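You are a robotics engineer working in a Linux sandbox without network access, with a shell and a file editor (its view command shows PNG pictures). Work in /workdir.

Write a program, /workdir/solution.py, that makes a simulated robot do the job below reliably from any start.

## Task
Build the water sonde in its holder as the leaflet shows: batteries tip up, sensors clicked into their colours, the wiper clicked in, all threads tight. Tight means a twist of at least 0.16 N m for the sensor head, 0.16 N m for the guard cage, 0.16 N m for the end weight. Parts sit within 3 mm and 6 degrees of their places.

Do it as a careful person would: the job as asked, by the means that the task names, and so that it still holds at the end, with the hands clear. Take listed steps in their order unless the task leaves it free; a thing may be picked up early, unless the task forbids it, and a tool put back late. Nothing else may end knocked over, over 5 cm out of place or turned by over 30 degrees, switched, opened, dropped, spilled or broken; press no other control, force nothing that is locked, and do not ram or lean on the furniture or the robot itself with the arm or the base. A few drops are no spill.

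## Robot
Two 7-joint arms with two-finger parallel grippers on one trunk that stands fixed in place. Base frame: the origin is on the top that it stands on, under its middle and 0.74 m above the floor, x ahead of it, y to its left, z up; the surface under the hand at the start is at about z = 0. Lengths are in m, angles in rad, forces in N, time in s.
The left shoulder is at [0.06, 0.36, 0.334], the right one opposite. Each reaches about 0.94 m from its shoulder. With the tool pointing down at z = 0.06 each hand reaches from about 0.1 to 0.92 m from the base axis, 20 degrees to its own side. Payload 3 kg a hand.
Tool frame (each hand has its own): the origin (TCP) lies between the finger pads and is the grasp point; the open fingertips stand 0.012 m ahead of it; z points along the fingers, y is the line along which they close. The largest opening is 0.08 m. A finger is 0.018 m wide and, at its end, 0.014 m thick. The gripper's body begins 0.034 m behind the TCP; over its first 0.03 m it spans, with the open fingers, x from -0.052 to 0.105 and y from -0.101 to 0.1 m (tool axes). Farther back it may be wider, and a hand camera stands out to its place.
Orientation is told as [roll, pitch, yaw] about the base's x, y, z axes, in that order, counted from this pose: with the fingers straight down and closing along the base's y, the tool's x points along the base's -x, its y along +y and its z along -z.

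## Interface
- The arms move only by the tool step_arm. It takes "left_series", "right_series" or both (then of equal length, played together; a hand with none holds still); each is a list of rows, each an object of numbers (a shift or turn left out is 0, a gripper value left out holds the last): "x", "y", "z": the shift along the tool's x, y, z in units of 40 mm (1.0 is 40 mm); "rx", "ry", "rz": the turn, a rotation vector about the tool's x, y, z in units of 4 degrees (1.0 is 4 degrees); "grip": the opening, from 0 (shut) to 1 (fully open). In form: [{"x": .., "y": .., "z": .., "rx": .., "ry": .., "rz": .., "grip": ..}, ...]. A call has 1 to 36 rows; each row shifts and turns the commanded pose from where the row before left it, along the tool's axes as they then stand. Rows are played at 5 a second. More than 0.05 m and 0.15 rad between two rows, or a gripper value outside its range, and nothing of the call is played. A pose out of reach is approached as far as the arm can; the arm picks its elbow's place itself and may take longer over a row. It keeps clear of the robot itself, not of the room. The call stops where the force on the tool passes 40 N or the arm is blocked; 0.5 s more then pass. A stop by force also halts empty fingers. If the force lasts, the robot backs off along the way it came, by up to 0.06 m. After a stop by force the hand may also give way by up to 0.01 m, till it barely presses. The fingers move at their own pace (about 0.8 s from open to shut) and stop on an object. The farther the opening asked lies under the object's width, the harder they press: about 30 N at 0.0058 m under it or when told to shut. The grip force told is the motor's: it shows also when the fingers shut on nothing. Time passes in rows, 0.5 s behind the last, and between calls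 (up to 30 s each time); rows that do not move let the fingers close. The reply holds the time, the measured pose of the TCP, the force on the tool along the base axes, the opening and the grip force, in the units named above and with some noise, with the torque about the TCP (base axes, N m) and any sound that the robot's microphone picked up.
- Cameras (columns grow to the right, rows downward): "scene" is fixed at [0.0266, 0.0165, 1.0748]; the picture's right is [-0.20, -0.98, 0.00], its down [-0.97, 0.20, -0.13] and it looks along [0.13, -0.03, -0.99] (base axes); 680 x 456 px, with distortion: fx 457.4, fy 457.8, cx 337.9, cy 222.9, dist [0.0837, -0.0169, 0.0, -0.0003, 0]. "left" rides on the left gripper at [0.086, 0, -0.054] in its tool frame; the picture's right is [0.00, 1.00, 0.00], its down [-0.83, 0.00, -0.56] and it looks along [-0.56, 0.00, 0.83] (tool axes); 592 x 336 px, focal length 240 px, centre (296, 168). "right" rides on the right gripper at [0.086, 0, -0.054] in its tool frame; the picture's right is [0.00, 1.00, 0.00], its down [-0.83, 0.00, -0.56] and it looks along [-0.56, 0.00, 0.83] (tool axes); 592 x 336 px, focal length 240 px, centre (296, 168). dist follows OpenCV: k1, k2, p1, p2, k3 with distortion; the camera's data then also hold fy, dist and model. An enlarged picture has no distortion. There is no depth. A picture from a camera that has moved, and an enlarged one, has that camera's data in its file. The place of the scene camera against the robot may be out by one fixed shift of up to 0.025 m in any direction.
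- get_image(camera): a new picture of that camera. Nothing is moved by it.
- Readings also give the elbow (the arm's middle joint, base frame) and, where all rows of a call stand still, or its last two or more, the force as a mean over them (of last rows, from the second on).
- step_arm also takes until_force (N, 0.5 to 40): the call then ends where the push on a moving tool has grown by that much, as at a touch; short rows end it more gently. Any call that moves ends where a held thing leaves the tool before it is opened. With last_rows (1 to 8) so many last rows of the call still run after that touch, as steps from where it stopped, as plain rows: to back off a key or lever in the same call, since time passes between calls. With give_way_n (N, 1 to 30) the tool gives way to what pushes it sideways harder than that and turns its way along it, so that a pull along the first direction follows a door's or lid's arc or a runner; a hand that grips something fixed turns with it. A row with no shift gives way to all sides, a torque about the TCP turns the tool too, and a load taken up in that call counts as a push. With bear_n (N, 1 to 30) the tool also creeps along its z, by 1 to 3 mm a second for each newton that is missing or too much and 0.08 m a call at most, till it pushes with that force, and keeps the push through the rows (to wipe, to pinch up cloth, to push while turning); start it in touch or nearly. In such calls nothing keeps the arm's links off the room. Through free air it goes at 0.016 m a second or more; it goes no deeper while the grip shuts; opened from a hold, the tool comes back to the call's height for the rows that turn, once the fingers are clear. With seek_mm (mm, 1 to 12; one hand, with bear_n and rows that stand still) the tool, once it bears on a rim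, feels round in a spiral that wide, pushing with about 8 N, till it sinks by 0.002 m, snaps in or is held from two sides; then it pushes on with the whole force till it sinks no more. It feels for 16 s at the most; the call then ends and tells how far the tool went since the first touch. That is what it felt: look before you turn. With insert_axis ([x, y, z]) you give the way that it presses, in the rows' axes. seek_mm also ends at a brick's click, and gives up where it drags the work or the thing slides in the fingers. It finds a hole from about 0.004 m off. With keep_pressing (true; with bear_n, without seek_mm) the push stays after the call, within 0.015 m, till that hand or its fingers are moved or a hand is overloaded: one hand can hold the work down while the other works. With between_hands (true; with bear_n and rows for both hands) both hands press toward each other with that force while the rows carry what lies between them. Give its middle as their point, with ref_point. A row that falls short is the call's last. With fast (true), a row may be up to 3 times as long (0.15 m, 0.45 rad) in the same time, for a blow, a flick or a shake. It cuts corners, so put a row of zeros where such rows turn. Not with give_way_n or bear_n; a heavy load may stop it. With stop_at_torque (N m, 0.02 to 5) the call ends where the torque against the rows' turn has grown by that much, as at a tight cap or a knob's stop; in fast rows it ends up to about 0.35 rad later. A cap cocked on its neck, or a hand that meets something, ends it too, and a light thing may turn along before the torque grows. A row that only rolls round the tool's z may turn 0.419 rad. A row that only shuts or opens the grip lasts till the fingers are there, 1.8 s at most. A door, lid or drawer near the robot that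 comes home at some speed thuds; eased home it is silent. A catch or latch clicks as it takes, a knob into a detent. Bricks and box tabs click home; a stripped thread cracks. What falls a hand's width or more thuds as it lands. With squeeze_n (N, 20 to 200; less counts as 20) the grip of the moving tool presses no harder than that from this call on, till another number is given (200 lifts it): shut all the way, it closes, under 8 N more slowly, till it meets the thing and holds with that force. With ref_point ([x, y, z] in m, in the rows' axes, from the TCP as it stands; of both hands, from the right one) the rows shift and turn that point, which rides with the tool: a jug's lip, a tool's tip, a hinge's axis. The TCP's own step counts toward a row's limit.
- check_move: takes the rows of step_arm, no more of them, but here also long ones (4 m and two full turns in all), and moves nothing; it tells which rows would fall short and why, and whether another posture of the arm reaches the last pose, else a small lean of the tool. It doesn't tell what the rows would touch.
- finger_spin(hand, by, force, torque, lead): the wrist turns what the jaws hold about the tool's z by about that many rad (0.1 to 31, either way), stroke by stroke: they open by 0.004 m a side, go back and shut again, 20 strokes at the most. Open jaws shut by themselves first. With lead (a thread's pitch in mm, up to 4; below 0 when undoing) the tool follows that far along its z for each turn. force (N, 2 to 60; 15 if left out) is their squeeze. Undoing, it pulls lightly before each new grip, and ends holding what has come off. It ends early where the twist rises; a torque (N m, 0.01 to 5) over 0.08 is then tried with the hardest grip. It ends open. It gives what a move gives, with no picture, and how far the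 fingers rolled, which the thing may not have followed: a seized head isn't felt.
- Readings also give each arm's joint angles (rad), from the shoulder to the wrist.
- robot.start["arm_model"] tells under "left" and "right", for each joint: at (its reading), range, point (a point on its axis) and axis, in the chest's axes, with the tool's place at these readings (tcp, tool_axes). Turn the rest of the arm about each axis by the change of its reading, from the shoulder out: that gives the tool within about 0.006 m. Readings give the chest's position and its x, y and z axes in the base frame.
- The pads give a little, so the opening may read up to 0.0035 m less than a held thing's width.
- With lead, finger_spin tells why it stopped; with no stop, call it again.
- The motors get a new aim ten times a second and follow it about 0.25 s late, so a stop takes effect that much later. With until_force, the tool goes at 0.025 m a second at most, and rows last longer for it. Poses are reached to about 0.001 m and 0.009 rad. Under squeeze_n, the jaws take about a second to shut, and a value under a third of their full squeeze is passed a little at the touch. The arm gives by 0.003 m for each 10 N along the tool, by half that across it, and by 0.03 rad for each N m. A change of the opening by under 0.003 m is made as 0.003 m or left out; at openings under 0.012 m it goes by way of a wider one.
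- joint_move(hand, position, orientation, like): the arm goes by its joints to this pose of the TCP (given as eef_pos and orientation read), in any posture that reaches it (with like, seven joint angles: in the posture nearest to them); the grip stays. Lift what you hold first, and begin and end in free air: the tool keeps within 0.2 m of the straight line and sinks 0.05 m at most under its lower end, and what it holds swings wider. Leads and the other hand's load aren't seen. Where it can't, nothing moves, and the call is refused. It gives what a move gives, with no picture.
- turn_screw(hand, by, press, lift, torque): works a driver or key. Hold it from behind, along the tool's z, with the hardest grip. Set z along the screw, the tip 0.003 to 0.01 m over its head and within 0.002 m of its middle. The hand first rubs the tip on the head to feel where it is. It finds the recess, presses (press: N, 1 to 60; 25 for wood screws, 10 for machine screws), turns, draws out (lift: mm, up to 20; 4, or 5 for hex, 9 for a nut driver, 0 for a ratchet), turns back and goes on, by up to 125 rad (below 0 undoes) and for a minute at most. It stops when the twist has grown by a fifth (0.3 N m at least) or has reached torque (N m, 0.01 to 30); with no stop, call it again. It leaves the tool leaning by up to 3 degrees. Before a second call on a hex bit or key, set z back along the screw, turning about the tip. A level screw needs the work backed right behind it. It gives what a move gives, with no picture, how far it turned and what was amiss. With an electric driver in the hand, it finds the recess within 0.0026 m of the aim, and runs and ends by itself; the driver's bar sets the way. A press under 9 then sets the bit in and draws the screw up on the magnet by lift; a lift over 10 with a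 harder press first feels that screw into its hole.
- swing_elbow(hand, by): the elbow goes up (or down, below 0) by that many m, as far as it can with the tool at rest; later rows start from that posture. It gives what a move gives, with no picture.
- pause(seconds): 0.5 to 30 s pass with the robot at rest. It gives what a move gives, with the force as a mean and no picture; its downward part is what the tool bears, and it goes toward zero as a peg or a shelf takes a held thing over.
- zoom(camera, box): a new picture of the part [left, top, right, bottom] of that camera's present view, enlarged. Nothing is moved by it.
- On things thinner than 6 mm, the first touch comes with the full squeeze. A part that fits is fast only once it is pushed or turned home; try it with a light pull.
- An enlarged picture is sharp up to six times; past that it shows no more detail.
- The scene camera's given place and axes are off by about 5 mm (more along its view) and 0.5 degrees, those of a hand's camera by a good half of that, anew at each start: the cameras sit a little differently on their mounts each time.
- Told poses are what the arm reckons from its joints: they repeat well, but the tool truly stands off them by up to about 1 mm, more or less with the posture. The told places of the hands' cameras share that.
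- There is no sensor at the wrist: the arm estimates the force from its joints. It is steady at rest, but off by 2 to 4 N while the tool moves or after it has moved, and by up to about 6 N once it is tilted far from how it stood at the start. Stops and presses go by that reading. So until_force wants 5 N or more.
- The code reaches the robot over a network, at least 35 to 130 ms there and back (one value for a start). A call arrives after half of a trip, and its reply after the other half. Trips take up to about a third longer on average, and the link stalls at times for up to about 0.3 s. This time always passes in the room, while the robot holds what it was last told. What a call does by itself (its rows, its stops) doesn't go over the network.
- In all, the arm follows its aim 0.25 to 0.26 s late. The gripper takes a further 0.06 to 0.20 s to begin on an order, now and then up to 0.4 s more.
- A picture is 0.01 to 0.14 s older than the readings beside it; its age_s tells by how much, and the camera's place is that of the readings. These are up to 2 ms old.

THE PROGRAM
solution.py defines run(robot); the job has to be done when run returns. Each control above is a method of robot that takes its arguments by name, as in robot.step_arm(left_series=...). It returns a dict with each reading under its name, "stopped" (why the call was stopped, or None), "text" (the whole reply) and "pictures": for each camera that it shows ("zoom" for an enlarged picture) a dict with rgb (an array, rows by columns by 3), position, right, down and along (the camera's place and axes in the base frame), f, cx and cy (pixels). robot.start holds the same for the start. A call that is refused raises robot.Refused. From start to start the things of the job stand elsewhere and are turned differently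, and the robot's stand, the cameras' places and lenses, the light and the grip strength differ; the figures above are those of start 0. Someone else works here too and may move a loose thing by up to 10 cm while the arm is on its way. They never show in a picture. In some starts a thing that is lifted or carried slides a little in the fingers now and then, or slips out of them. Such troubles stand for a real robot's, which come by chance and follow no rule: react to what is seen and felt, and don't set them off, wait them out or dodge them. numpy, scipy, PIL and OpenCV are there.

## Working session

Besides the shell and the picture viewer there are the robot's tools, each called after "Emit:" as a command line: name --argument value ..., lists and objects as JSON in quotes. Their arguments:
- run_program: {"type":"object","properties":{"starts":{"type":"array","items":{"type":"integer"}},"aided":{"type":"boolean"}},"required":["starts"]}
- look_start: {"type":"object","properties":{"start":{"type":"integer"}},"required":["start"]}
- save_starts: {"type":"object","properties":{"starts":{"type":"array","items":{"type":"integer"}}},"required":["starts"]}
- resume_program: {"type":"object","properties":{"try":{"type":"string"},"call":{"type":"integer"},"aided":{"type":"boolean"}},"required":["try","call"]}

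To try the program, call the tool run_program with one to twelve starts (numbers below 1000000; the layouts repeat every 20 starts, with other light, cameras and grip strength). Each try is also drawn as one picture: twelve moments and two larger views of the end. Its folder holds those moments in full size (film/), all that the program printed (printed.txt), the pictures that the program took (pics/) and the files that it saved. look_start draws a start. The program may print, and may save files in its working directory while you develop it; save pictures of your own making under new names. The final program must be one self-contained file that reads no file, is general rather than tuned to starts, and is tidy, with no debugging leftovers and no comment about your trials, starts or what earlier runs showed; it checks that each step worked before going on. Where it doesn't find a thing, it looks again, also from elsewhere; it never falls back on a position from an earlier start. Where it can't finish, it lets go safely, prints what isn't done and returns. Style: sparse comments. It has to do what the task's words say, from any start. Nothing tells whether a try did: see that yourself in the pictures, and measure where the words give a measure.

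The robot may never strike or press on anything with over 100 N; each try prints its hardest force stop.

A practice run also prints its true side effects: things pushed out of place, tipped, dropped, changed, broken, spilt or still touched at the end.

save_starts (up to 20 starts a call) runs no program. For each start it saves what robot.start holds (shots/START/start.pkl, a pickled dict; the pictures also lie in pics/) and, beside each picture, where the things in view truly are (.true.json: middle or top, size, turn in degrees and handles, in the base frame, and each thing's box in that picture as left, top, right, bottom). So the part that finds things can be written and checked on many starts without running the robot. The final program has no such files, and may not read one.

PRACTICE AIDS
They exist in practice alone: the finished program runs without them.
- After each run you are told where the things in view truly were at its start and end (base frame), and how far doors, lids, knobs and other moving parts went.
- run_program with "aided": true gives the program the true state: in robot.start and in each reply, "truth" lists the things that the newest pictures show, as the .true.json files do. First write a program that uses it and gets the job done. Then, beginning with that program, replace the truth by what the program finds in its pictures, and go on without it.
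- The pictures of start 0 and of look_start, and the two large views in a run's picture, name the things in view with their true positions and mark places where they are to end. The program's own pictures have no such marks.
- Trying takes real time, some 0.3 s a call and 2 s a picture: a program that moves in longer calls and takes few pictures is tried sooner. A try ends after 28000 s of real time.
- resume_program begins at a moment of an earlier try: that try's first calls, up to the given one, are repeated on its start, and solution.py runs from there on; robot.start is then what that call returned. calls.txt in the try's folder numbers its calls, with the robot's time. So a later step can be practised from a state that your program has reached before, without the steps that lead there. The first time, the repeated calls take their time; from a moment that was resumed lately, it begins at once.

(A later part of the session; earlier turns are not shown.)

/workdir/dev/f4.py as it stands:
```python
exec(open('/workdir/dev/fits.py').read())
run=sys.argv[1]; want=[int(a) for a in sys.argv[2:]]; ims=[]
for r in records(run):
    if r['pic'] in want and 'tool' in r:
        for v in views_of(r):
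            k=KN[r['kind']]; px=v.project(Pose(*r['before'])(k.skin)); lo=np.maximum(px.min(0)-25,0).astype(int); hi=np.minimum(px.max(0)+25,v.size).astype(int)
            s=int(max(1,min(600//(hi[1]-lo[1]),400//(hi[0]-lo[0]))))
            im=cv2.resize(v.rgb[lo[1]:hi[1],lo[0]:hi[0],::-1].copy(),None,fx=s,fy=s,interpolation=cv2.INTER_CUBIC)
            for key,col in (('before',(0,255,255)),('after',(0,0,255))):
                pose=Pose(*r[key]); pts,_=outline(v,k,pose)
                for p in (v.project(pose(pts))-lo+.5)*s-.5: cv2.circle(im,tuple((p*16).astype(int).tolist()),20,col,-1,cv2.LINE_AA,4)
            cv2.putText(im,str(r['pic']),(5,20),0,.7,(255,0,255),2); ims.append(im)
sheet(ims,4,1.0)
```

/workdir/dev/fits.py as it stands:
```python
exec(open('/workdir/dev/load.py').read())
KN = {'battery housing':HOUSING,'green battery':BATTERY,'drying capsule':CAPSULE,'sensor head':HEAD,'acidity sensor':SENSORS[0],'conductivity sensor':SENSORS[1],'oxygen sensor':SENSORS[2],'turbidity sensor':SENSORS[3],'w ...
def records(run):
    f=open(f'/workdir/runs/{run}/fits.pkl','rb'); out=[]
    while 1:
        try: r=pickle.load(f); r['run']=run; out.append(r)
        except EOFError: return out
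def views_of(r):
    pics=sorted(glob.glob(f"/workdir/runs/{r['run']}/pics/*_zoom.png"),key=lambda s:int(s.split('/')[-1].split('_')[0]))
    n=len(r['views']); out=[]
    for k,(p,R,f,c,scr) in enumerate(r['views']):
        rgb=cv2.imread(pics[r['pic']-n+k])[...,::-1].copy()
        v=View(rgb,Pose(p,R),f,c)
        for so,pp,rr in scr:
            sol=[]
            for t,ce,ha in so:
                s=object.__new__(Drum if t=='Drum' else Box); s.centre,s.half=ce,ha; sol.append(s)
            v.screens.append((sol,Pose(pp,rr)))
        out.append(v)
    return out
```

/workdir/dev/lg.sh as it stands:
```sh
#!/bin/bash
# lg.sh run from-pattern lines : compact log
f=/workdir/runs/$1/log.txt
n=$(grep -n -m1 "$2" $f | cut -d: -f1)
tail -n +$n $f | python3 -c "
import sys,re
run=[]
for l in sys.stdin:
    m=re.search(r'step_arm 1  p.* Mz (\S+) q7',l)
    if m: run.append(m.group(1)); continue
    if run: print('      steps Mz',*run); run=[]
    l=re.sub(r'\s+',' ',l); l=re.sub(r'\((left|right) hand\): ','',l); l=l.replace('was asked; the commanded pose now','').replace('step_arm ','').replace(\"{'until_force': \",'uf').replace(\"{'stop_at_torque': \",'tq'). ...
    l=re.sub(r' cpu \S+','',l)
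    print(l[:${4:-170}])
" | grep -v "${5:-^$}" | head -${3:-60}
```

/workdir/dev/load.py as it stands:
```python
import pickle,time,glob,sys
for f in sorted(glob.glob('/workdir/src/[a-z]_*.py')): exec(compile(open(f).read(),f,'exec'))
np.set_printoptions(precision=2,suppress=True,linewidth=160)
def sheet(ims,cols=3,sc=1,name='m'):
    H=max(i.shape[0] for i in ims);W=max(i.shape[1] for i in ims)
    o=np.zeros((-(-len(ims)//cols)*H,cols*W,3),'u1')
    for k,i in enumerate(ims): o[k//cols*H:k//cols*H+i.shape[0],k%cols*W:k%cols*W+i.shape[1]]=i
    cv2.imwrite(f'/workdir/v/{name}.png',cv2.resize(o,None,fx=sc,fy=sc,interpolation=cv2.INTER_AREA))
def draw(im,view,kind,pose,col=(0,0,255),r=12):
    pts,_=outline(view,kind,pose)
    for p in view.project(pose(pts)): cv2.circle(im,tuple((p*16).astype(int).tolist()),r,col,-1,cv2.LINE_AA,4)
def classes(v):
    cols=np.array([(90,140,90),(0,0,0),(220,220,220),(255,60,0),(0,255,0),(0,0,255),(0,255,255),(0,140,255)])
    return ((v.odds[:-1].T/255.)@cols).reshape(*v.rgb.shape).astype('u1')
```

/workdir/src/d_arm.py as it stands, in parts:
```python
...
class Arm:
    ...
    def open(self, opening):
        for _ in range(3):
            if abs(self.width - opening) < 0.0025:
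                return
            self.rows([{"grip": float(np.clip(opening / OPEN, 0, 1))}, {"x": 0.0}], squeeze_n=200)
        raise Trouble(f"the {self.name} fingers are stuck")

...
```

```bash
cd /workdir && grep -n "40 N\|passed" runs/034_start114/log.txt runs/034_start105/log.txt | cut -c1-260; echo; bash dev/lg.sh 034_start111 "build battery housing" 70 190
```

```text
runs/034_start114/log.txt:67:[151 232s]     r step_arm 15 {'until_force': 8} p [379.5 -19.8 110.2] F [1.2 0.7 1.4] Mz 0.3 q7 -0.757 w 0.0 g 0.2 row 12 (right hand): the force on the tool passed its limit   
runs/034_start105/log.txt:44:[100 151s]     r step_arm 16 {'until_force': 8} p [380.1 150.   94.7] F [ 0.8 -0.5  0.1] Mz 0.04 q7 -0.81 w 0.04 g 0.0 row 13 (right hand): the force on the tool passed its limit   

[97 153s] build battery housing 
[97 153s] plan_pick battery housing right end [194.9 50.6 54. ] yaw 142 cost 0.06 q [ 1.3 0. 0. 2.6 0. 0.5 -1.2](0.0, (0, 0), 0.02) 
[100 188s] best battery housing 0.95 [196.3 53.3 0. ] up 1 
[100 188s] fit 37 battery housing 0.83 moved [-0. -0.1 0. ] err [ 0.3 -0.8 0. ] tilt 0.0/0 yaw 67/-114 
[100 188s] fit 37 battery housing 0.55 moved [-0. -0.1 0. ] err [ 0.3 -0.8 0. ] tilt 0.0/0 yaw 92/-114 
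[100 188s] fit 37 battery housing 0.56 moved [ 0. -0. 0.] err [ 0.3 -0.7 0. ] tilt 0.0/0 yaw 109/-114 
[100 188s] fit 37 battery housing 0.58 moved [-0. -0.1 0. ] err [ 0.3 -0.8 0. ] tilt 0.0/0 yaw 123/-114 
[100 188s] fit 37 battery housing 0.82 moved [-0. -0.1 0. ] err [ 0.3 -0.8 0. ] tilt 0.0/0 yaw 156/-114 
[100 188s] fit 37 battery housing 0.84 moved [-0. -0.1 0. ] err [ 0.3 -0.8 0. ] tilt 0.0/0 yaw 156/-114 
[107 201s] held 38 battery housing 0.74 0.74 0 hold [-0.7 -0. 53.3] d [-0.7 -0. -0.7] deg [-0. -0.2 1.1] err [-0.5 -0.6 0.9] tilt 0.4/0 yaw 90/-180 
[107 201s] fit 38 holder 0.67 moved [-0.1 0.1 0. ] 
[110 204s] held 39 battery housing 0.73 0.73 0 hold [-0.6 0.2 53.3] d [0. 0.2 0. ] deg [-0.1 0. -0.2] err [-0.1 -0.3 0.5] tilt 0.3/0 yaw 91/-179 
[110 204s] fit 39 holder 0.60 moved [-0.1 -0.1 0. ] 
[112 207s] r 8 uf8} p [ 379.9 -100.2 71.6] F [-1.7 0. -3.2] Mz 0.06 q7 -0.625 w 0.056 g 27.1 row 6 TOUCH  
[114 208s] held 40 battery housing 0.75 0.75 0 hold [-0.5 0.4 53.6] d [0.2 0.2 0.4] deg [-0. 0.1 1.2] err [-0.8 0.4 0.7] tilt 0.2/0 yaw 89/-179 
[114 208s] fit 40 holder 0.63 moved [-0.2 0. 0. ] 
[118 213s] r 8 uf8} p [ 379.7 -100.9 72.1] F [-0.5 0.7 -2.9] Mz 0.09 q7 -0.656 w 0.056 g 27.0 row 5 TOUCH  
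[121 216s] r 8 uf8} p [ 379.4 -101.3 72.6] F [-0.6 2.5 -1.9] Mz 0.04 q7 -0.649 w 0.056 g 27.5 row 5 TOUCH  
[127 222s] r 8 uf8} p [380. -99.9 72.8] F [-0.3 1.5 -3. ] Mz 0.2 q7 -0.642 w 0.056 g 27.2 row 5 TOUCH  
[133 228s] r 8 uf8} p [ 378.7 -100.1 72.4] F [ 1.5 1.3 -1. ] Mz 0.11 q7 -0.637 w 0.056 g 27.7 row 5 TOUCH  
[139 234s] r 8 uf8} p [ 380.2 -101.1 72.2] F [ 0.1 0.6 -3.2] Mz 0.32 q7 -0.653 w 0.056 g 27.1 row 5 TOUCH  
[143 238s] r 8 uf8} p [ 380. -104.4 73.9] F [ 0.6 1.6 -2.3] Mz 0.17 q7 -0.635 w 0.056 g 27.1 row 5 TOUCH  
[148 243s] r 8 uf8} p [380.8 -96.9 75.4] F [-0.4 1.5 -2.7] Mz 0.18 q7 -0.649 w 0.056 g 27.0 row 4 TOUCH  
[152 247s] r 9 uf8} p [ 377.9 -106.5 74.3] F [-1.2 1. -1.7] Mz 0.28 q7 -0.642 w 0.056 g 26.6 row 5 TOUCH  
[158 253s] r 8 uf8} p [382.2 -94.4 75.3] F [ 1.2 0.6 -2.3] Mz 0.21 q7 -0.632 w 0.056 g 26.8 row 4 TOUCH  
[159 254s] !! TROUBLE in insert : the battery housing does not go in 
[163 257s] held 41 battery housing 0.73 0.74 1 hold [ 0.3 0.1 53.1] d [ 0.3 0.1 -0.9] deg [0.1 0.9 1.6] err [-0.1 0. 1. ] tilt 0.9/1 yaw 89/-180 
[163 257s] fit 41 holder 0.68 moved [0. 0.1 0. ] 
[166 260s] held 42 battery housing 0.71 0.71 0 hold [ 0.2 0.3 53. ] d [-0.1 0.2 -0.1] deg [0. 0.1 0.7] err [-0.6 -0.4 0.2] tilt 0.2/0 yaw 89/-178 
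[166 260s] fit 42 holder 0.62 moved [-0.1 0.2 0. ] 
[171 266s] r 9 uf8} p [ 380. -100.8 71.9] F [ 0.2 1.6 -2.2] Mz 0.16 q7 -0.693 w 0.056 g 26.8 row 6 TOUCH  
[173 267s] held 43 battery housing 0.71 0.71 0 hold [ 0.1 0.2 53. ] d [-0.1 -0.1 -0. ] deg [-0. 0.1 0.3] err [-0.4 -0. 0.7] tilt 0.2/0 yaw 90/-177 
[173 267s] fit 43 holder 0.60 moved [ 0.3 -0. 0. ] 
[175 270s] r 8 uf8} p [ 380. -100.9 71.9] F [-0.6 0.6 -1.9] Mz 0.14 q7 -0.693 w 0.056 g 27.3 row 5 TOUCH  
[178 273s] r 8 uf8} p [ 379.5 -103.3 74.3] F [ 0.9 -0.5 -0.5] Mz 0.13 q7 -0.681 w 0.056 g 26.6 row 4 TOUCH  
[184 279s] r 8 uf8} p [381. -99.2 72.9] F [ 0.8 0. -2.8] Mz 0.12 q7 -0.682 w 0.056 g 27.1 row 5 TOUCH  
[189 284s] r 8 uf8} p [ 378.9 -100.4 72.5] F [ 1.1 -0.6 -1.7] Mz 0.13 q7 -0.693 w 0.056 g 27.2 row 5 TOUCH  
[194 289s] r 8 uf8} p [ 380.9 -100.8 72.6] F [-0.2 1.6 -2.6] Mz 0.18 q7 -0.689 w 0.056 g 26.7 row 5 TOUCH  
[199 293s] r 8 uf8} p [ 378.9 -104.6 74.6] F [-0.8 -0.1 -2.8] Mz 0.21 q7 -0.695 w 0.056 g 27.1 row 3 TOUCH  
[202 296s] r 8 uf8} p [380.9 -97.5 74.7] F [-1.2 -1.1 -0.8] Mz 0.27 q7 -0.675 w 0.056 g 27.3 row 4 TOUCH  
[208 302s] r 9 uf8} p [ 378.3 -107. 74.2] F [-1. 0.2 -2.6] Mz 0.19 q7 -0.696 w 0.056 g 26.2 row 4 TOUCH  
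[211 305s] r 8 uf8} p [381.7 -95. 75.2] F [ 0.4 1.1 -1.7] Mz 0.14 q7 -0.672 w 0.056 g 27.2 row 4 TOUCH  
[212 306s] !! TROUBLE in insert : the battery housing does not go in 
[216 310s] held 44 battery housing 0.74 0.74 0 hold [ 1.5 0.2 53. ] d [ 1.5 0.2 -1. ] deg [0. 1.9 1.5] err [-0.6 0.4 0.5] tilt 1.9/2 yaw 89/-180 
[216 310s] fit 44 holder 0.67 moved [-0.3 -0.1 0. ] 
[219 313s] held 45 battery housing 0.7 0.7 0 hold [ 1.8 0.2 53. ] d [0.3 0. 0. ] deg [0. 0.3 0.4] err [-0.6 -0.4 0.6] tilt 0.4/1 yaw 90/-178 
[219 313s] fit 45 holder 0.60 moved [ 0.3 -0.4 0. ] 
[221 316s] r 8 uf8} p [ 379.8 -100.6 71.2] F [-0.7 1.9 -3.2] Mz 0.24 q7 -0.738 w 0.056 g 27.1 row 5 TOUCH  
[223 317s] held 46 battery housing 0.7 0.71 1 hold [ 1.3 0.2 52.4] d [-0.4 -0. -0.6] deg [-0. -0.1 0.5] err [-0.5 -0.2 0.7] tilt 0.1/0 yaw 90/-178 
[223 317s] fit 46 holder 0.60 moved [0.1 0.4 0. ] 
[226 321s] r 8 uf8} p [ 379.9 -100.6 71.6] F [ 0. 1.4 -2. ] Mz 0.27 q7 -0.744 w 0.056 g 27.1 row 6 TOUCH  
[229 324s] r 8 uf8} p [ 379.2 -101.8 72.8] F [ 0.6 1.8 -1.1] Mz 0.23 q7 -0.747 w 0.056 g 27.0 row 5 TOUCH  
[233 328s] r 8 uf8} p [380.9 -99.3 72.5] F [ 0.3 1.1 -2.4] Mz 0.13 q7 -0.738 w 0.056 g 26.5 row 5 TOUCH  
[236 331s] r 8 uf8} p [ 378.7 -100. 72.4] F [ 0.8 0.2 -0.2] Mz 0.12 q7 -0.735 w 0.056 g 27.0 row 5 TOUCH  
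[241 336s] r 8 uf8} p [ 381. -101.3 72.8] F [ 0.1 0.7 -1.8] Mz 0.32 q7 -0.71 w 0.056 g 27.2 row 4 TOUCH  
[245 340s] r 8 uf8} p [ 378.5 -104.3 73.9] F [ 1. 0.5 -2.4] Mz 0.28 q7 -0.745 w 0.056 g 27.2 row 4 TOUCH  
[251 346s] r 9 uf8} p [380.6 -97.8 73.7] F [ 0.3 -0.3 -3.7] Mz 0.19 q7 -0.731 w 0.056 g 27.1 row 5 TOUCH  
[257 352s] r 9 uf8} p [ 378.7 -106.5 73.6] F [ 0.1 1.1 -2.8] Mz 0.12 q7 -0.747 w 0.056 g 27.1 row 5 TOUCH  
[260 354s] r 8 uf8} p [381.1 -94.5 75. ] F [ 0.8 -0.3 -2. ] Mz 0.26 q7 -0.719 w 0.056 g 26.8 row 3 TOUCH  
[261 355s] !! TROUBLE in insert : the battery housing does not go in 
[265 359s] held 47 battery housing 0.69 0.71 1 hold [ 2.1 0. 51.9] d [ 2.1 0. -2.1] deg [0. 2.5 0.1] err [-0.3 -0.5 1.4] tilt 2.6/4 yaw 90/-180 
[265 359s] fit 47 holder 0.66 moved [ 0.1 -0.1 0. ] 
[268 362s] held 48 battery housing 0.67 0.71 1 hold [ 2.5 0.3 51.5] d [ 0.4 0.2 -0.4] deg [-0. 0.5 0.9] err [ 0. -0.5 1.1] tilt 0.4/1 yaw 90/-179 
[268 362s] fit 48 holder 0.58 moved [-0.2 0.2 0. ] 
[271 366s] r 9 uf8} p [ 379.7 -100. 70.9] F [ 0.4 0.3 -2.6] Mz -0.01 q7 -0.717 w 0.056 g 26.7 row 6 TOUCH  
[273 367s] held 49 battery housing 0.69 0.72 1 hold [ 3.1 0.4 52.1] d [0.6 0.1 0.6] deg [-0.1 0.7 0.9] err [-0.6 0.1 1. ] tilt 0.6/1 yaw 89/-179 
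[273 367s] fit 49 holder 0.58 moved [-0.1 -0.2 0. ] 
[278 372s] r 8 uf8} p [ 379.9 -100.5 71.1] F [-0.1 1. -2.8] Mz 0.11 q7 -0.771 w 0.056 g 27.2 row 5 TOUCH  
[284 378s] r 8 uf8} p [ 379.6 -101.6 72.5] F [ 0.6 2.3 -1.3] Mz 0.12 q7 -0.752 w 0.056 g 26.6 row 5 TOUCH  
[290 384s] r 8 uf8} p [380.6 -99.3 72.4] F [ 0.2 1.4 -2. ] Mz 0.06 q7 -0.737 w 0.056 g 26.1 row 5 TOUCH  Traceback (most recent call last):
  File "<string>", line 10, in <module>
    print(l[:190])
    ~~~~~^^^^^^^^^
BrokenPipeError: [Errno 32] Broken pipe
```

```bash
cd /workdir && ls runs/034_start113/film | head -20; grep -n "^ *61[2-9]\|^ *62[0-3]" runs/034_start113/calls.txt | cut -c1-330; ls runs/034_start113/pics | sed -n '70,84p'; python3 dev/f4.py 034_start113 74 75 76
```

```text
00_0s.png
01_55s.png
02_100s.png
03_197s.png
04_316s.png
05_524s.png
06_717s.png
07_985s.png
08_1221s.png
09_1507s.png
10_1769s.png
11_2142s.png
612:612 1144.5 s step_arm
613:613 1145.6 s step_arm
614:614 1147.0 s step_arm
615:615 1151.3 s joint_move
616:616 1155.4 s joint_move
617:617 1156.5 s pause
618:618 1157.6 s step_arm
619:619 1160.2 s step_arm
620:620 1161.0 s step_arm
621:621 1167.0 s step_arm
622:622 1169.3 s step_arm
623:623 1170.7 s step_arm
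1005_zoom.png
1011_zoom.json
1011_zoom.png
1012_zoom.json
1012_zoom.png
1013_zoom.json
1013_zoom.png
1014_zoom.json
1014_zoom.png
1019_zoom.json
1019_zoom.png
1020_zoom.json
1020_zoom.png
1021_zoom.json
1021_zoom.png
```

View /workdir/v/m.png

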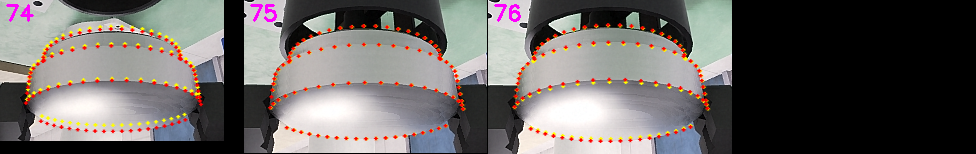

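```bash
cd /workdir && ls runs/034_start113/pics | grep png | sort -n | awk -F_ '$1>615 && $1<660' | head -30; python3 - <<'E'
from PIL import Image
import glob
im=Image.open('/workdir/runs/034_start113/film.png'); print(im.size)
fs=sorted(glob.glob('/workdir/runs/034_start113/pics/63[01]_zoom.png')+glob.glob('/workdir/runs/034_start113/pics/63[34]_zoom.png'))
print(fs)
ims=[Image.open(f) for f in fs]
W=sum(i.width for i in ims); o=Image.new('RGB',(W,ims[0].height)); x=0
for i in ims: o.paste(i,(x,0)); x+=i.width
o.save('/workdir/v/m.png')
E
grep -h "end weight" runs/03[34]_start*/log.txt | grep -c held; for r in runs/034_start1*; do echo $r; awk '/build end weight/{f=1} f' $r/log.txt | grep -v REFUSED | grep "held\|fit .* guard\|until_force" | head -6 | sed 's/  */ /g; s/(right hand)//; s/(left hand)//' | cut -c1-170; done
```

```text
621_zoom.png
624_zoom.png
630_zoom.png
(1280, 1000)
['/workdir/runs/034_start113/pics/630_zoom.png']
35
runs/034_start102
[694 1334s] held 91 end weight 0.68 0.68 0 hold [ 1. 0. 21.9] d [-0.6 0. -0.7] deg [ 0. -1.2 0. ] err [-0.6 -0.9 0.9] tilt 1.2/0 yaw -118/-137
[694 1334s] fit 91 guard cage 0.73 moved [0.2 1. 0. ] err [0.2 0.8 1.2] tilt 0.0/0 yaw 152/163
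[697 1337s] held 92 end weight 0.65 0.65 0 hold [ 0.9 -0. 21.3] d [-0.1 -0. -0.6] deg [-0. -0.6 -0. ] err [ 0.1 -0.3 1.9] tilt 0.7/1 yaw -118/-137
[697 1337s] fit 92 guard cage 0.85 moved [-0.2 -0.6 0. ] err [-0. 0.2 1.2] tilt 0.0/0 yaw 152/163
[699 1340s] r step_arm 7 {'until_force': 8} p [283.1 55.8 235.4] F [ 0.3 -0.5 -1.9] Mz -0.05 q7 -3.133 w 0.0575 g 27.5 row 6 : TOUCH was asked; the commanded pose now 
[747 1439s] r step_arm 19 {'until_force': 8} p [280.1 51. 239.8] F [ 0.6 -0.1 -1. ] Mz 0.02 q7 -0.272 w 0.0403 g 0.1 row 18 : TOUCH was asked; the commanded pose now 
runs/034_start105
runs/034_start106
[651 1180s] held 89 end weight 0.81 0.83 5 hold [ 0. 0. 20.8] d [ 0. 0. -0.7] deg [ 0. -0.2 0. ] err [ 0.1 -0.3 0.2] tilt 0.2/0 yaw 118/118
[651 1180s] fit 89 guard cage 0.79 moved [ 0.4 -0.5 0. ] err [ 0.4 -0.4 1.2] tilt 0.0/0 yaw 58/-1
[654 1183s] held 90 end weight 0.79 0.8 5 hold [ 0.1 0.2 21.1] d [0.1 0.2 0.3] deg [-0. 0.1 -0. ] err [0.2 0.1 0.6] tilt 0.3/1 yaw 118/118
[654 1183s] fit 90 guard cage 0.78 moved [-0.1 -0.2 0. ] err [ 0.2 -0.6 1.2] tilt 0.0/0 yaw 58/-1
[656 1185s] r step_arm 6 {'until_force': 8} p [330.5 -0.2 235.3] F [-0.2 -1.8 -2.1] Mz 0.11 q7 -1.126 w 0.0574 g 32.0 row 4 : TOUCH was asked; the commanded pose now 
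[702 1282s] r step_arm 19 {'until_force': 8} p [330.7 -0.1 240.3] F [ 0.4 -1.3 2.8] Mz 0.26 q7 -0.602 w 0.0397 g 0.0 row 19 : TOUCH was asked; the commanded pose now 
runs/034_start111
[833 1413s] held 97 end weight 0.93 0.93 0 hold [-4.7 0.3 20.7] d [-0.2 0.3 -0.4] deg [-0.1 -0.2 0. ] err [ 0. -0.3 0.3] tilt 0.4/0 yaw -59/-140
[833 1413s] fit 97 guard cage 0.78 moved [-0.7 0.8 0. ] err [-0.2 -0.2 1.2] tilt 0.0/0 yaw 16/117
[836 1416s] held 98 end weight 0.92 0.92 0 hold [-4.8 0.2 20.4] d [-0.2 -0.1 -0.3] deg [0.1 0.2 0. ] err [-0.2 -0.2 0.3] tilt 0.4/0 yaw -59/-140
[836 1416s] fit 98 guard cage 0.83 moved [-0. 0. 0.] err [-0.2 -0.2 1.2] tilt 0.0/0 yaw 16/117
[838 1419s] l step_arm 6 {'until_force': 8} p [379.7 -99.9 235.1] F [ 2. 0.4 -2.9] Mz -0.15 q7 -0.047 w 0.057 g 27.5 row 6 : TOUCH was asked; the commanded pose now l 
[879 1515s] l step_arm 19 {'until_force': 8} p [ 380. -101. 240.1] F [1.9 0.1 0.3] Mz -0.03 q7 -1.105 w 0.0403 g 0.0 row 19 : TOUCH was asked; the commanded pose now 
runs/034_start112
[592 1042s] held 76 end weight 0.73 0.73 0 hold [-0.4 -0.1 20.5] d [-0.4 -0.1 -1. ] deg [ 0. -0.4 0. ] err [ 0. -1. 0.5] tilt 0.1/0 yaw -104/-139
[592 1042s] fit 76 guard cage 0.71 moved [-0.7 0.8 0. ] err [0.1 0.5 1.2] tilt 0.0/0 yaw 136/-134
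[595 1046s] held 77 end weight 0.76 0.76 0 hold [-0.1 -0.3 20. ] d [ 0.3 -0.2 -0.5] deg [-0. 0.3 -0. ] err [-0.2 -0.4 1.1] tilt 0.3/0 yaw -104/-139
[595 1046s] fit 77 guard cage 0.79 moved [-0.3 -0.3 0. ] err [-0.2 0.1 1.2] tilt 0.0/0 yaw 136/-134
[600 1051s] l step_arm 7 {'until_force': 8} p [380.2 50. 234.7] F [-1.2 2.4 -1.3] Mz 0.0 q7 -1.045 w 0.0568 g 33.2 row 5 : TOUCH was asked; the commanded pose now l 
[643 1145s] l step_arm 19 {'until_force': 8} p [380.5 49.5 239.4] F [-1.9 1.2 2.1] Mz -0.03 q7 -1.049 w 0.0398 g 0.1 row 18 : TOUCH was asked; the commanded pose now 
runs/034_start113
[569 1101s] held 74 end weight 0.77 0.77 0 hold [ 7.2 -0.1 18.6] d [-0.8 -0.1 -1.3] deg [-0. -1.9 -0. ] err [ 1. -0.8 1.6] tilt 1.8/0 yaw 122/-63
[569 1101s] fit 74 guard cage 0.68 moved [ 0.4 -0.4 0. ] err [ 0.5 -0.9 1.2] tilt 0.0/0 yaw 137/46
[572 1104s] held 75 end weight 0.65 0.65 0 hold [ 7.3 -0.2 18.5] d [ 0.1 -0.2 -0. ] deg [-0. -0. -0.] err [ 0.6 -1. 2.2] tilt 0.2/2 yaw 121/-63
[572 1104s] fit 75 guard cage 0.78 moved [0.2 0.4 0. ] err [ 0.7 -0.5 1.2] tilt 0.0/0 yaw 137/46
[576 1109s] l step_arm 7 {'until_force': 8} p [280.7 -50.4 235.6] F [-0.3 0.3 -2.2] Mz 0.14 q7 -3.098 w 0.0573 g 36.0 row 6 : TOUCH was asked; the commanded pose now l 
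[578 1109s] held 76 end weight 0.73 0.73 0 hold [ 6.7 -0.3 18.6] d [-0.5 -0.1 0.1] deg [-0. -1.5 0. ] err [ 1.3 -0.3 2.1] tilt 1.4/0 yaw 121/-63
runs/034_start114
[584 1050s] held 75 end weight 0.73 0.73 0 hold [-0.5 0.2 20.5] d [-0.5 0.2 -1. ] deg [-0. -0.7 0. ] err [-0.3 -0.1 0.9] tilt 0.8/0 yaw -45/-93
[584 1050s] fit 75 guard cage 0.79 moved [-0.1 0.7 0. ] err [-0.3 0.2 1.2] tilt 0.0/0 yaw -180/-43
[587 1053s] held 76 end weight 0.82 0.82 0 hold [-0.2 0.3 19.8] d [ 0.3 0.1 -0.7] deg [0. 0.1 0. ] err [-0.2 -0.1 0.9] tilt 0.2/1 yaw -45/-93
[587 1053s] fit 76 guard cage 0.78 moved [ 0.2 -0.1 0. ] err [-0. 0.1 1.2] tilt 0.0/0 yaw -180/-43
[589 1056s] r step_arm 7 {'until_force': 8} p [379.7 -0. 235.2] F [ 0. -0.8 -0.6] Mz 0.23 q7 1.618 w 0.0574 g 37.2 row 4 : TOUCH was asked; the commanded pose now 
[591 1057s] held 77 end weight 0.8 0.8 0 hold [-0.3 0.4 20.1] d [-0.1 0.1 0.3] deg [ 0. -0.3 0. ] err [-0.1 0. 1.6] tilt 0.4/0 yaw -45/-93
runs/034_start115
[626 1134s] held 81 end weight 0.7 0.7 0 hold [-4.5 -0.2 20.3] d [-0.1 -0.2 -0.8] deg [ 0.1 -0.1 0. ] err [ 0.2 -0.4 0.3] tilt 0.4/0 yaw -61/61
[626 1134s] fit 81 guard cage 0.74 moved [-1. -0. 0.] err [-0.6 -0.3 1.2] tilt 0.0/0 yaw -136/147
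[629 1137s] held 82 end weight 0.6 0.61 5 hold [-4.4 -0.3 20. ] d [ 0.1 -0.1 -0.3] deg [ 0. -0. -0.] err [ 0.2 -0. 0. ] tilt 0.1/0 yaw -61/61
[629 1137s] fit 82 guard cage 0.76 moved [-0.1 -0.3 0. ] err [-0.7 -0.6 1.2] tilt 0.0/0 yaw -136/147
[634 1142s] l step_arm 7 {'until_force': 8} p [ 329.8 -100.4 234.6] F [ 2.2 2.4 -1.2] Mz -0.02 q7 -0.021 w 0.057 g 27.8 row 6 : TOUCH was asked; the commanded pose now l 
[684 1244s] l step_arm 19 {'until_force': 8} p [ 329.4 -101.2 239.9] F [0.7 0.3 0.7] Mz 0.01 q7 -1.332 w 0.0406 g 0.1 row 19 : TOUCH was asked; the commanded pose now 
runs/034_start116
[657 1103s] held 92 end weight 0.72 0.73 5 hold [ 0.2 -0. 20.6] d [ 0.2 -0. -0.9] deg [ 0. -0.1 -0. ] err [ 0.4 0.2 -0.1] tilt 0.2/0 yaw -149/95
[657 1103s] fit 92 guard cage 0.68 moved [0.3 0.3 0. ] err [0.3 0.6 1.2] tilt 0.0/0 yaw -89/-57
[660 1106s] held 93 end weight 0.75 0.75 0 hold [ 0.3 0. 20.7] d [0. 0. 0.] deg [ 0. 0. -0.] err [0.8 0.1 0.3] tilt 0.1/0 yaw -149/95
[660 1106s] fit 93 guard cage 0.77 moved [ 0.1 -0.1 0. ] err [0.5 0.5 1.2] tilt 0.0/0 yaw -89/-57
[662 1108s] l step_arm 6 {'until_force': 8} p [380. 50. 234.6] F [-1.3 -0.5 -1.7] Mz -0.02 q7 -1.838 w 0.0573 g 40.0 row 4 : TOUCH was asked; the commanded pose now l 
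[707 1206s] l step_arm 19 {'until_force': 8} p [380.9 50.3 239.9] F [-1.1 0. 0.6] Mz 0.04 q7 -1.052 w 0.0402 g 0.0 row 19 : TOUCH was asked; the commanded pose now 
runs/034_start117
runs/034_start118
[555 1012s] held 75 end weight 0.89 0.91 5 hold [-4.9 0.2 20.7] d [-0.4 0.2 -0.3] deg [-0. -0.1 -0. ] err [0. 0.2 0.3] tilt 0.1/0 yaw -43/50
[555 1012s] fit 75 guard cage 0.74 moved [0.1 0.7 0. ] err [ 0.7 -0.3 1.2] tilt 0.0/0 yaw -43/46
[558 1016s] held 76 end weight 0.87 0.88 1 hold [-4.9 0.2 20.5] d [-0. -0. -0.2] deg [0. 0. 0.] err [ 0.6 0. -0.1] tilt 0.1/0 yaw -43/50
[558 1016s] fit 76 guard cage 0.81 moved [-0. -0. 0.] err [ 0.7 -0.4 1.2] tilt 0.0/0 yaw -43/46
[562 1020s] l step_arm 6 {'until_force': 8} p [380.3 0.5 235.1] F [ 1.1 0.3 -1.9] Mz -0.08 q7 0.066 w 0.0573 g 42.7 row 5 : TOUCH was asked; the commanded pose now l 
[601 1116s] l step_arm 19 {'until_force': 8} p [380.8 -0. 239.5] F [ 0.1 -1.6 3.1] Mz -0.04 q7 -1.225 w 0.0394 g 0.0 row 19 : TOUCH was asked; the commanded pose now 
runs/034_start119
[617 1166s] held 79 end weight 0.8 0.8 0 hold [-0.4 0.2 20.7] d [-0.4 0.2 -0.8] deg [-0. -0.2 -0. ] err [0.1 0.2 0.4] tilt 0.4/0 yaw 48/60
[617 1166s] fit 79 guard cage 0.75 moved [-0.1 0.3 0. ] err [-0.2 0.1 1.2] tilt 0.0/0 yaw 48/-158
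[620 1169s] held 80 end weight 0.74 0.75 1 hold [-0.6 0.1 21. ] d [-0.2 -0.1 0.3] deg [ 0. -0.2 0. ] err [0.1 0.8 0.1] tilt 0.1/0 yaw 48/60
[620 1169s] fit 80 guard cage 0.83 moved [-0.1 -0.2 0. ] err [-0.3 -0.1 1.2] tilt 0.0/0 yaw 48/-158
[625 1175s] r step_arm 6 {'until_force': 8} p [379.4 49.8 235.1] F [-1.1 -1.1 -0.3] Mz 0.07 q7 0.079 w 0.0568 g 38.0 row 5 : TOUCH was asked; the commanded pose now 
[668 1275s] r step_arm 19 {'until_force': 8} p [380. 50.3 239.9] F [-0.5 0.7 0.6] Mz 0.03 q7 -0.948 w 0.0403 g 0.2 row 18 : TOUCH was asked; the commanded pose now 
```

View /workdir/v/m.png

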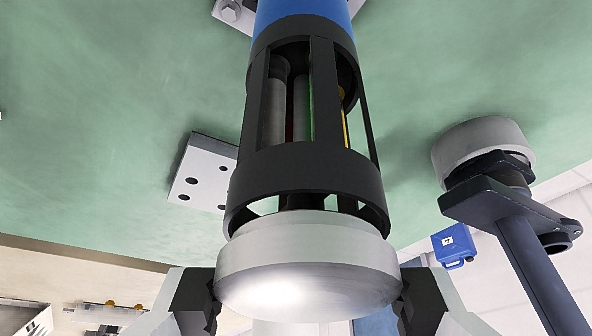

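View /workdir/runs/034_start113/film.png

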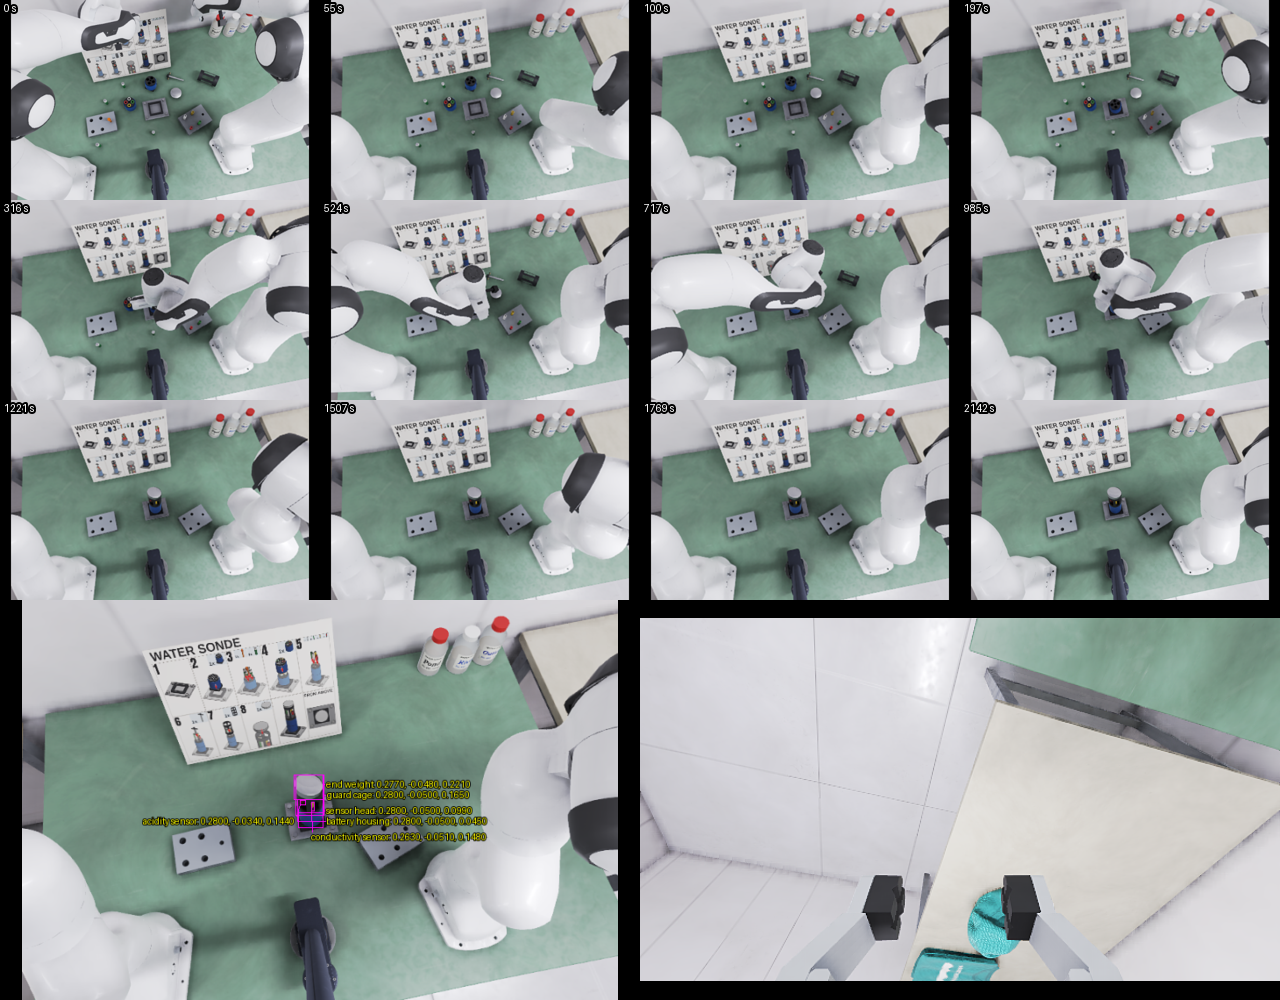

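```bash
cd /workdir && cat dev/f14.py; ls runs/034_start105/pics | grep png | sort -n | awk -F_ '$1>190 && $1<215' ; cat dev/p2.py dev/p5.py dev/fake.py
```

```text
exec(open('/workdir/dev/fits.py').read())
run=sys.argv[1]; want=[int(a) for a in sys.argv[2:]]; ims=[]
for r in records(run):
    if r['pic'] in want and 'tool' not in r:
        want.remove(r['pic'])
        v=views_of(r)[0]; im=v.rgb[...,::-1].copy(); draw(im,v,KN[r['kind']],Pose(*r['after'])); ims+=[im,classes(v)]
sheet(ims,2,1.0)
199_zoom.png
208_zoom.png
211_zoom.png
# planner test on saved worlds
exec(open('dev/load.py').read()); sys.path.insert(0,'dev')
from fake import Fake
def world_job(n):
    things,model,_=pickle.load(open(f'worlds/{n}.pkl','rb'))
    F=Fake(n,globals()); J=Job(F)
    TT=J.world.things if len(things[0])==3 else J.world.things[:9]+J.world.batteries+[J.world.wiper]+J.world.sensors
    for t,(p,l,*_) in zip(TT,things):
        t.pose=None if p is None else Pose(*p)
        if t.name=='block' and l<.025: t.kind=BLOCKS[0]
    for a in J.arms: F.set(a.name,PARK)
    J.link.call('pause',seconds=0)
    return F,J
def at(J,F,way):
    arm=J.approach(way); arm.aim=arm.pose; arm.go(way.end); return arm
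def play(n):
    s=''
    F,J=world_job(n); out=[]; t0=time.time()
    C=J.crowded(); out.append(str({p.name:round(float(c),1) for p,c in C.items()}))
    def order():
        for step in J.world.steps:
            while left:=[p for p in step if p.seat is None]:
                yield next((p for p in left if len(left)==1 or J.pick_cost(p)<DETOUR),left[0])
    for part in order():
        try:
            C.pop(part,None)
            for p,later in list(C.items()):
                if J.pick_cost(p,True)+1<later:
                    del C[p]; way,style=J.plan_pick(p,True); arm=at(J,F,way); arm.open(held_width(p.kind,way.hold)); arm.part,p.hold=p,way.hold; J.leave(arm)
                    w=J.plan_detour(arm,p); at(J,F,w); arm.disown(); arm.open(w.opening); J.leave(arm); out.append(f"MOVE {p.name}{style[1]}{np.round(p.middle[:2],2)}")
            way,style=J.plan_pick(part); arm=at(J,F,way); arm.open(held_width(part.kind,way.hold)); arm.part,part.hold=part,way.hold; J.leave(arm)
            s=f"{part.name[:3]}:{arm.name[0]}{way.cost:.1f}"+(str(style[1]) if any(style[1]) else '')+('g' if style[2]<.02 else '')
            e=J.plan_entry(arm,part,part.hold)
            if e is None and not takings(part.kind,part.hold):
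                w=J.plan_detour(arm,part); at(J,F,w); arm.disown(); arm.open(w.opening); J.leave(arm); s+=f"REST{np.round(part.middle[:2],2)}"
                way,style=J.plan_pick(part); arm=at(J,F,way); arm.open(held_width(part.kind,way.hold)); arm.part,part.hold=part,way.hold; J.leave(arm)
                s+=f"{arm.name[0]}{way.cost:.1f}"+(str(style[1]) if any(style[1]) else ''); e=J.plan_entry(arm,part,part.hold)
            if e is None:
                q,w=J.plan_handover(arm,part); J.travel(arm,q); tk=at(J,F,w); arm.disown(); tk.part,part.hold=part,w.hold; tk.open(held_width(part.kind,w.hold))
                arm.aim=arm.pose; arm.go(arm.aim.moved(-.06*arm.aim.axis)); J.park(arm); arm=tk; s+=f">z{w.end.p[2]:.2f},{w.cost:.1f}"; e=J.plan_entry(arm,part,part.hold)
            at(J,F,e); arm.disown().seat=e.seat; part.pose=part.carrier.pose@e.seat; arm.open(e.opening); J.leave(arm); s+=f"/{e.cost:.1f}"
            if part.joint=='thread':
                w,sw=J.plan_strokes(part,1); arm=at(J,F,w); arm.roll(sw); J.leave(arm); s+=f" {arm.name[0]}{sw:.1f}"
            at(J,F,(w:=J.plan_touch(part))); J.leave(w.arm)
            if part is J.world.head: J.world.shift(part,part.pose@upright(0*Z,n*1.0))
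            out.append(s)
        except Trouble as e:
            out.append(f'!!{s} {part.name}: {e}'); break
    print(n,*out,f'sim {F.t:.0f}s cpu {time.time()-t0:.0f}',flush=True)
if __name__=='__main__':
    for n in sys.argv[1:]: play(int(n))
src=open('dev/p2.py').read().split("if __name__")[0]; exec(src)
import collections
n,name=int(sys.argv[1]),sys.argv[2]
F,J=world_job(n)
part=[p for p in J.world.parts if p.name==name][-1]
with J.world.at_turn_of(part):
    for arm in J.arms:
        ob=J.obstacles(arm,PARK,[part]); res=[]
        for lean in sum(LEANS,[]):
          for off in (0,.007,-.007):
            W=grasps(part.kind,part.pose,off,lean,.02)
            if not W: continue
            p=np.array([w.end.p for w in W]); r=np.array([w.end.r for w in W])
            hs=hand_slack(p,r,W[0].opening,ob.points); W=[w for w,h in zip(W,hs) if h>-.006]
            if not W: continue
            q,ix=arm.chain.postures([w.start for w in W])
            for qq,k in zip(q,ix):
                w=W[k]; Q=[];ok=True
                for P in w.poses:
                    qq,s=arm.chain.solve([P],qq,5); Q.append(qq[0]); ok&=s[0]
                if not ok: continue
                Q=np.array(Q); p,r,balls=arm.chain.balls(Q)
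                g=np.hstack([ob.others.query(balls[:,:FOREARM])[0],ob.all.query(balls[:,FOREARM:])[0]])-BALL_RADII-.008
                fl=(p[:,2,None]+r[:,2]@skin_of(hand_solids(w.opening),1.).T).min(); hs=hand_slack(p,r,w.opening,ob.points)
                res.append((min(g.min(),hs.min(),fl if fl<0 else 1),lean,off,round(np.degrees(np.arctan2(-w.end.r[1,0],-w.end.r[0,0]))),'ball',np.unravel_index(g.argmin(),g.shape)[1].item(),round(g.min()*1e3,1),'hand',np.round(hs*1e3,1),'floor',round(fl*1e3,1)))
        for x in sorted(res,key=lambda x:-x[0])[:6]: print(arm.name,*x[1:])
# kinematic stand-in for the robot: no physics, grey pictures
import pickle,numpy as np
class Fake:
    class Refused(Exception): pass
    def __init__(s,n,G):
        s.G=G; s.start=pickle.load(open(f'/workdir/shots/{n}/start.pkl','rb')); s.rd={k:v for k,v in s.start.items() if k!='pictures'}
        s.ch={h:G['Chain'](s.start['arm_model'][h],np.array(s.start['chest position'])) for h in ('left','right')}; s.t=0; s.n=0
        for h in s.ch: s.set(h,np.array(s.rd[h+'_joint angles']))
    def set(s,h,q):
        G=s.G; P=s.ch[h].pose(q); s.rd[h+'_joint angles']=list(q); s.rd[h+'_eef_pos']=list(P.p); s.rd[h+'_orientation']=list(G['Rotation'].from_matrix(P.r@G['DOWN']).as_euler('xyz'))
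    def rep(s): s.n+=1; return dict(s.rd,stopped=None,text='',heard=None)
    def pause(s,seconds): s.t+=seconds; return s.rep()
    def joint_move(s,hand,position,orientation,like):
        s.t+=.9+abs(np.array(like)-s.rd[hand+'_joint angles']).max()/.7; s.set(hand,np.array(like)); return s.rep()
    def step_arm(s,**a):
        G=s.G
        for h in s.ch:
            for r in a.get(h+'_series',[]):
                q=np.array(s.rd[h+'_joint angles']); P=s.ch[h].pose(q); s.t+=.2
                P=P@G['Pose'](np.array([r.get(k,0) for k in 'xyz'])*.04,G['turn'](np.radians(4)*np.array([r.get('r'+k,0) for k in 'xyz'])))
                s.set(h,s.ch[h].solve([P],q)[0][0])
                if 'grip' in r: s.rd[h+'_width']=r['grip']*.08
        s.t+=.5; return s.rep()
    def zoom(s,camera,box):
        G=s.G; P=s.ch[camera].pose(np.array(s.rd[camera+'_joint angles']))@G['Pose']([.086,0,-.054],np.array([[0,1,0],[-.83,0,-.56],[-.56,0,.83]]).T); k=592/(box[2]-box[0])
        return {'pictures':{'zoom':dict(rgb=np.full((336,592,3),(90,140,100),'u1'),position=P.p,right=P.r[:,0],down=P.r[:,1],along=P.r[:,2],f=240*k,cx=(296-box[0])*k,cy=(168-box[1])*k)}}
```

```bash
cd /workdir && python3 - <<'E'
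from PIL import Image
fs=[f'/workdir/runs/034_start105/pics/{n}_zoom.png' for n in (199,208)]
ims=[Image.open(f) for f in fs]
W=sum(i.width for i in ims); o=Image.new('RGB',(W,ims[0].height)); x=0
for i in ims: o.paste(i,(x,0)); x+=i.width
o.save('/workdir/v/m.png')
E
ls runs/034_start105/pics | grep png | sort -n | tail -22 | tr '\n' ' '; sed -n 190,204p runs/034_start105/calls.txt | tr '\n' ';'; python3 dev/p5.py 17 wiper; grep -n "plan_pick wiper\|best leaflet" runs/034_start117/log.txt | head -4
```

```text
199_zoom.png 208_zoom.png 211_zoom.png 230_zoom.png 233_zoom.png 237_zoom.png 240_zoom.png 244_zoom.png 247_zoom.png 251_zoom.png 254_zoom.png 258_zoom.png 261_zoom.png 265_zoom.png 268_zoom.png 272_zoom.png 275_zoom.png 279_zoom.png 282_zoom.png 285_zoom.png 289_zoom.png 292_zoom.png 190 304.0 s step_arm;191 305.0 s step_arm;192 337.5 s joint_move;193 339.9 s joint_move;194 341.0 s pause;195 342.5 s step_arm;196 342.6 s zoom;197 347.8 s joint_move;198 348.9 s pause;199 349.0 s zoom;200 370.2 s joint_move;201 371.4 s pause;202 371.4 s zoom;203 376.7 s joint_move;204 377.8 s pause;2:[14 9s]   best leaflet 0.84 [598.  24.   0.] up 1 cpu 0.2
9:[78 107s]   best leaflet 0.97 [598.  30.   0.] up 1 cpu 0.2
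```

View /workdir/v/m.png

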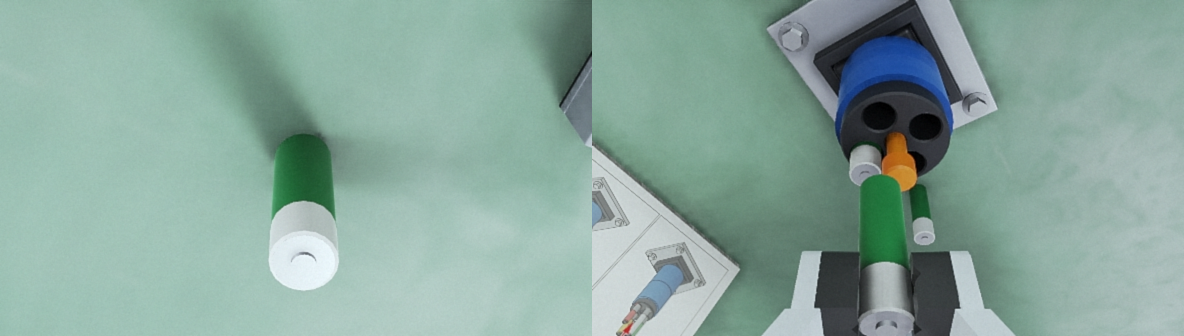

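```bash
cd /workdir && python3 - <<'E'
from PIL import Image
fs=[f'/workdir/runs/034_start105/pics/{n}_zoom.png' for n in (230,233)]
ims=[Image.open(f) for f in fs]
W=sum(i.width for i in ims); o=Image.new('RGB',(W,ims[0].height)); x=0
for i in ims: o.paste(i,(x,0)); x+=i.width
o.save('/workdir/v/m.png')
E
python3 dev/p4.py 17 wiper | head -30; cat dev/p4.py
```

```text
leaflet [646.  29. 132.]; holder [380.  50.  10.]; block [377. 277.  12.]; block [ 428. -227.   14.]; sensor head [230. 143.  29.]; battery housing [495. 218.  37.]; guard cage [121. -99.  29.]; end weight [ 539. -372.   10.]; drying capsule [374. 232.  36.]; red sensor [ 390. -194.   32.]; yellow sensor [ 454. -219.   36.]; green sensor [ 401. -238.   40.]; white sensor [ 440. -175.   44.]; battery [399. 416.  25.]; battery [311. 159.  25.]; battery [273. 241.  25.]; battery [288. 327.  25.]; wiper [528. -43.   6.]; 
[ 0.53 -0.04  0.01] [-0.33  0.94  0.02]
# where do the grasps of one part fail
src=open('dev/p2.py').read().split("if __name__")[0]; exec(src)
n,name=int(sys.argv[1]),sys.argv[2]
F,J=world_job(n)
for t in J.world.things: print(t.name, np.round(t.middle*1e3), end='; ')
print()
for part in [p for p in J.world.parts if p.name==name][-1 if len(sys.argv)<4 else int(sys.argv[3]):][:1]:
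  with J.world.at_turn_of(part):
    print(part.middle, part.pose.axis)
    for arm in J.arms:
        ob=J.obstacles(arm,PARK,[part])
        for leans in LEANS:
          for lean in leans:
           for gap,off in itertools.product((.02,),(0,.007,-.007)):
            W=grasps(part.kind,part.pose,off,lean,gap)
            if not W: continue
            p=np.array([w.end.p for w in W]); r=np.array([w.end.r for w in W])
            fs=foot_slack(p,r,W[0].opening,arm.chain.shoulder); hs=hand_slack(p,r,W[0].opening,ob.points)
            k=np.minimum(fs,hs).argmax()
            P=passable(arm,ob,W)
            if min(fs[k],hs[k])>-.002 or P: print(arm.name,lean,off,len(W),'foot %.1f hand %.1f'%(fs[k]*1e3,hs[k]*1e3),np.round(W[k].end.p*1e3),len(P),P and round(P[0].cost,2))
```

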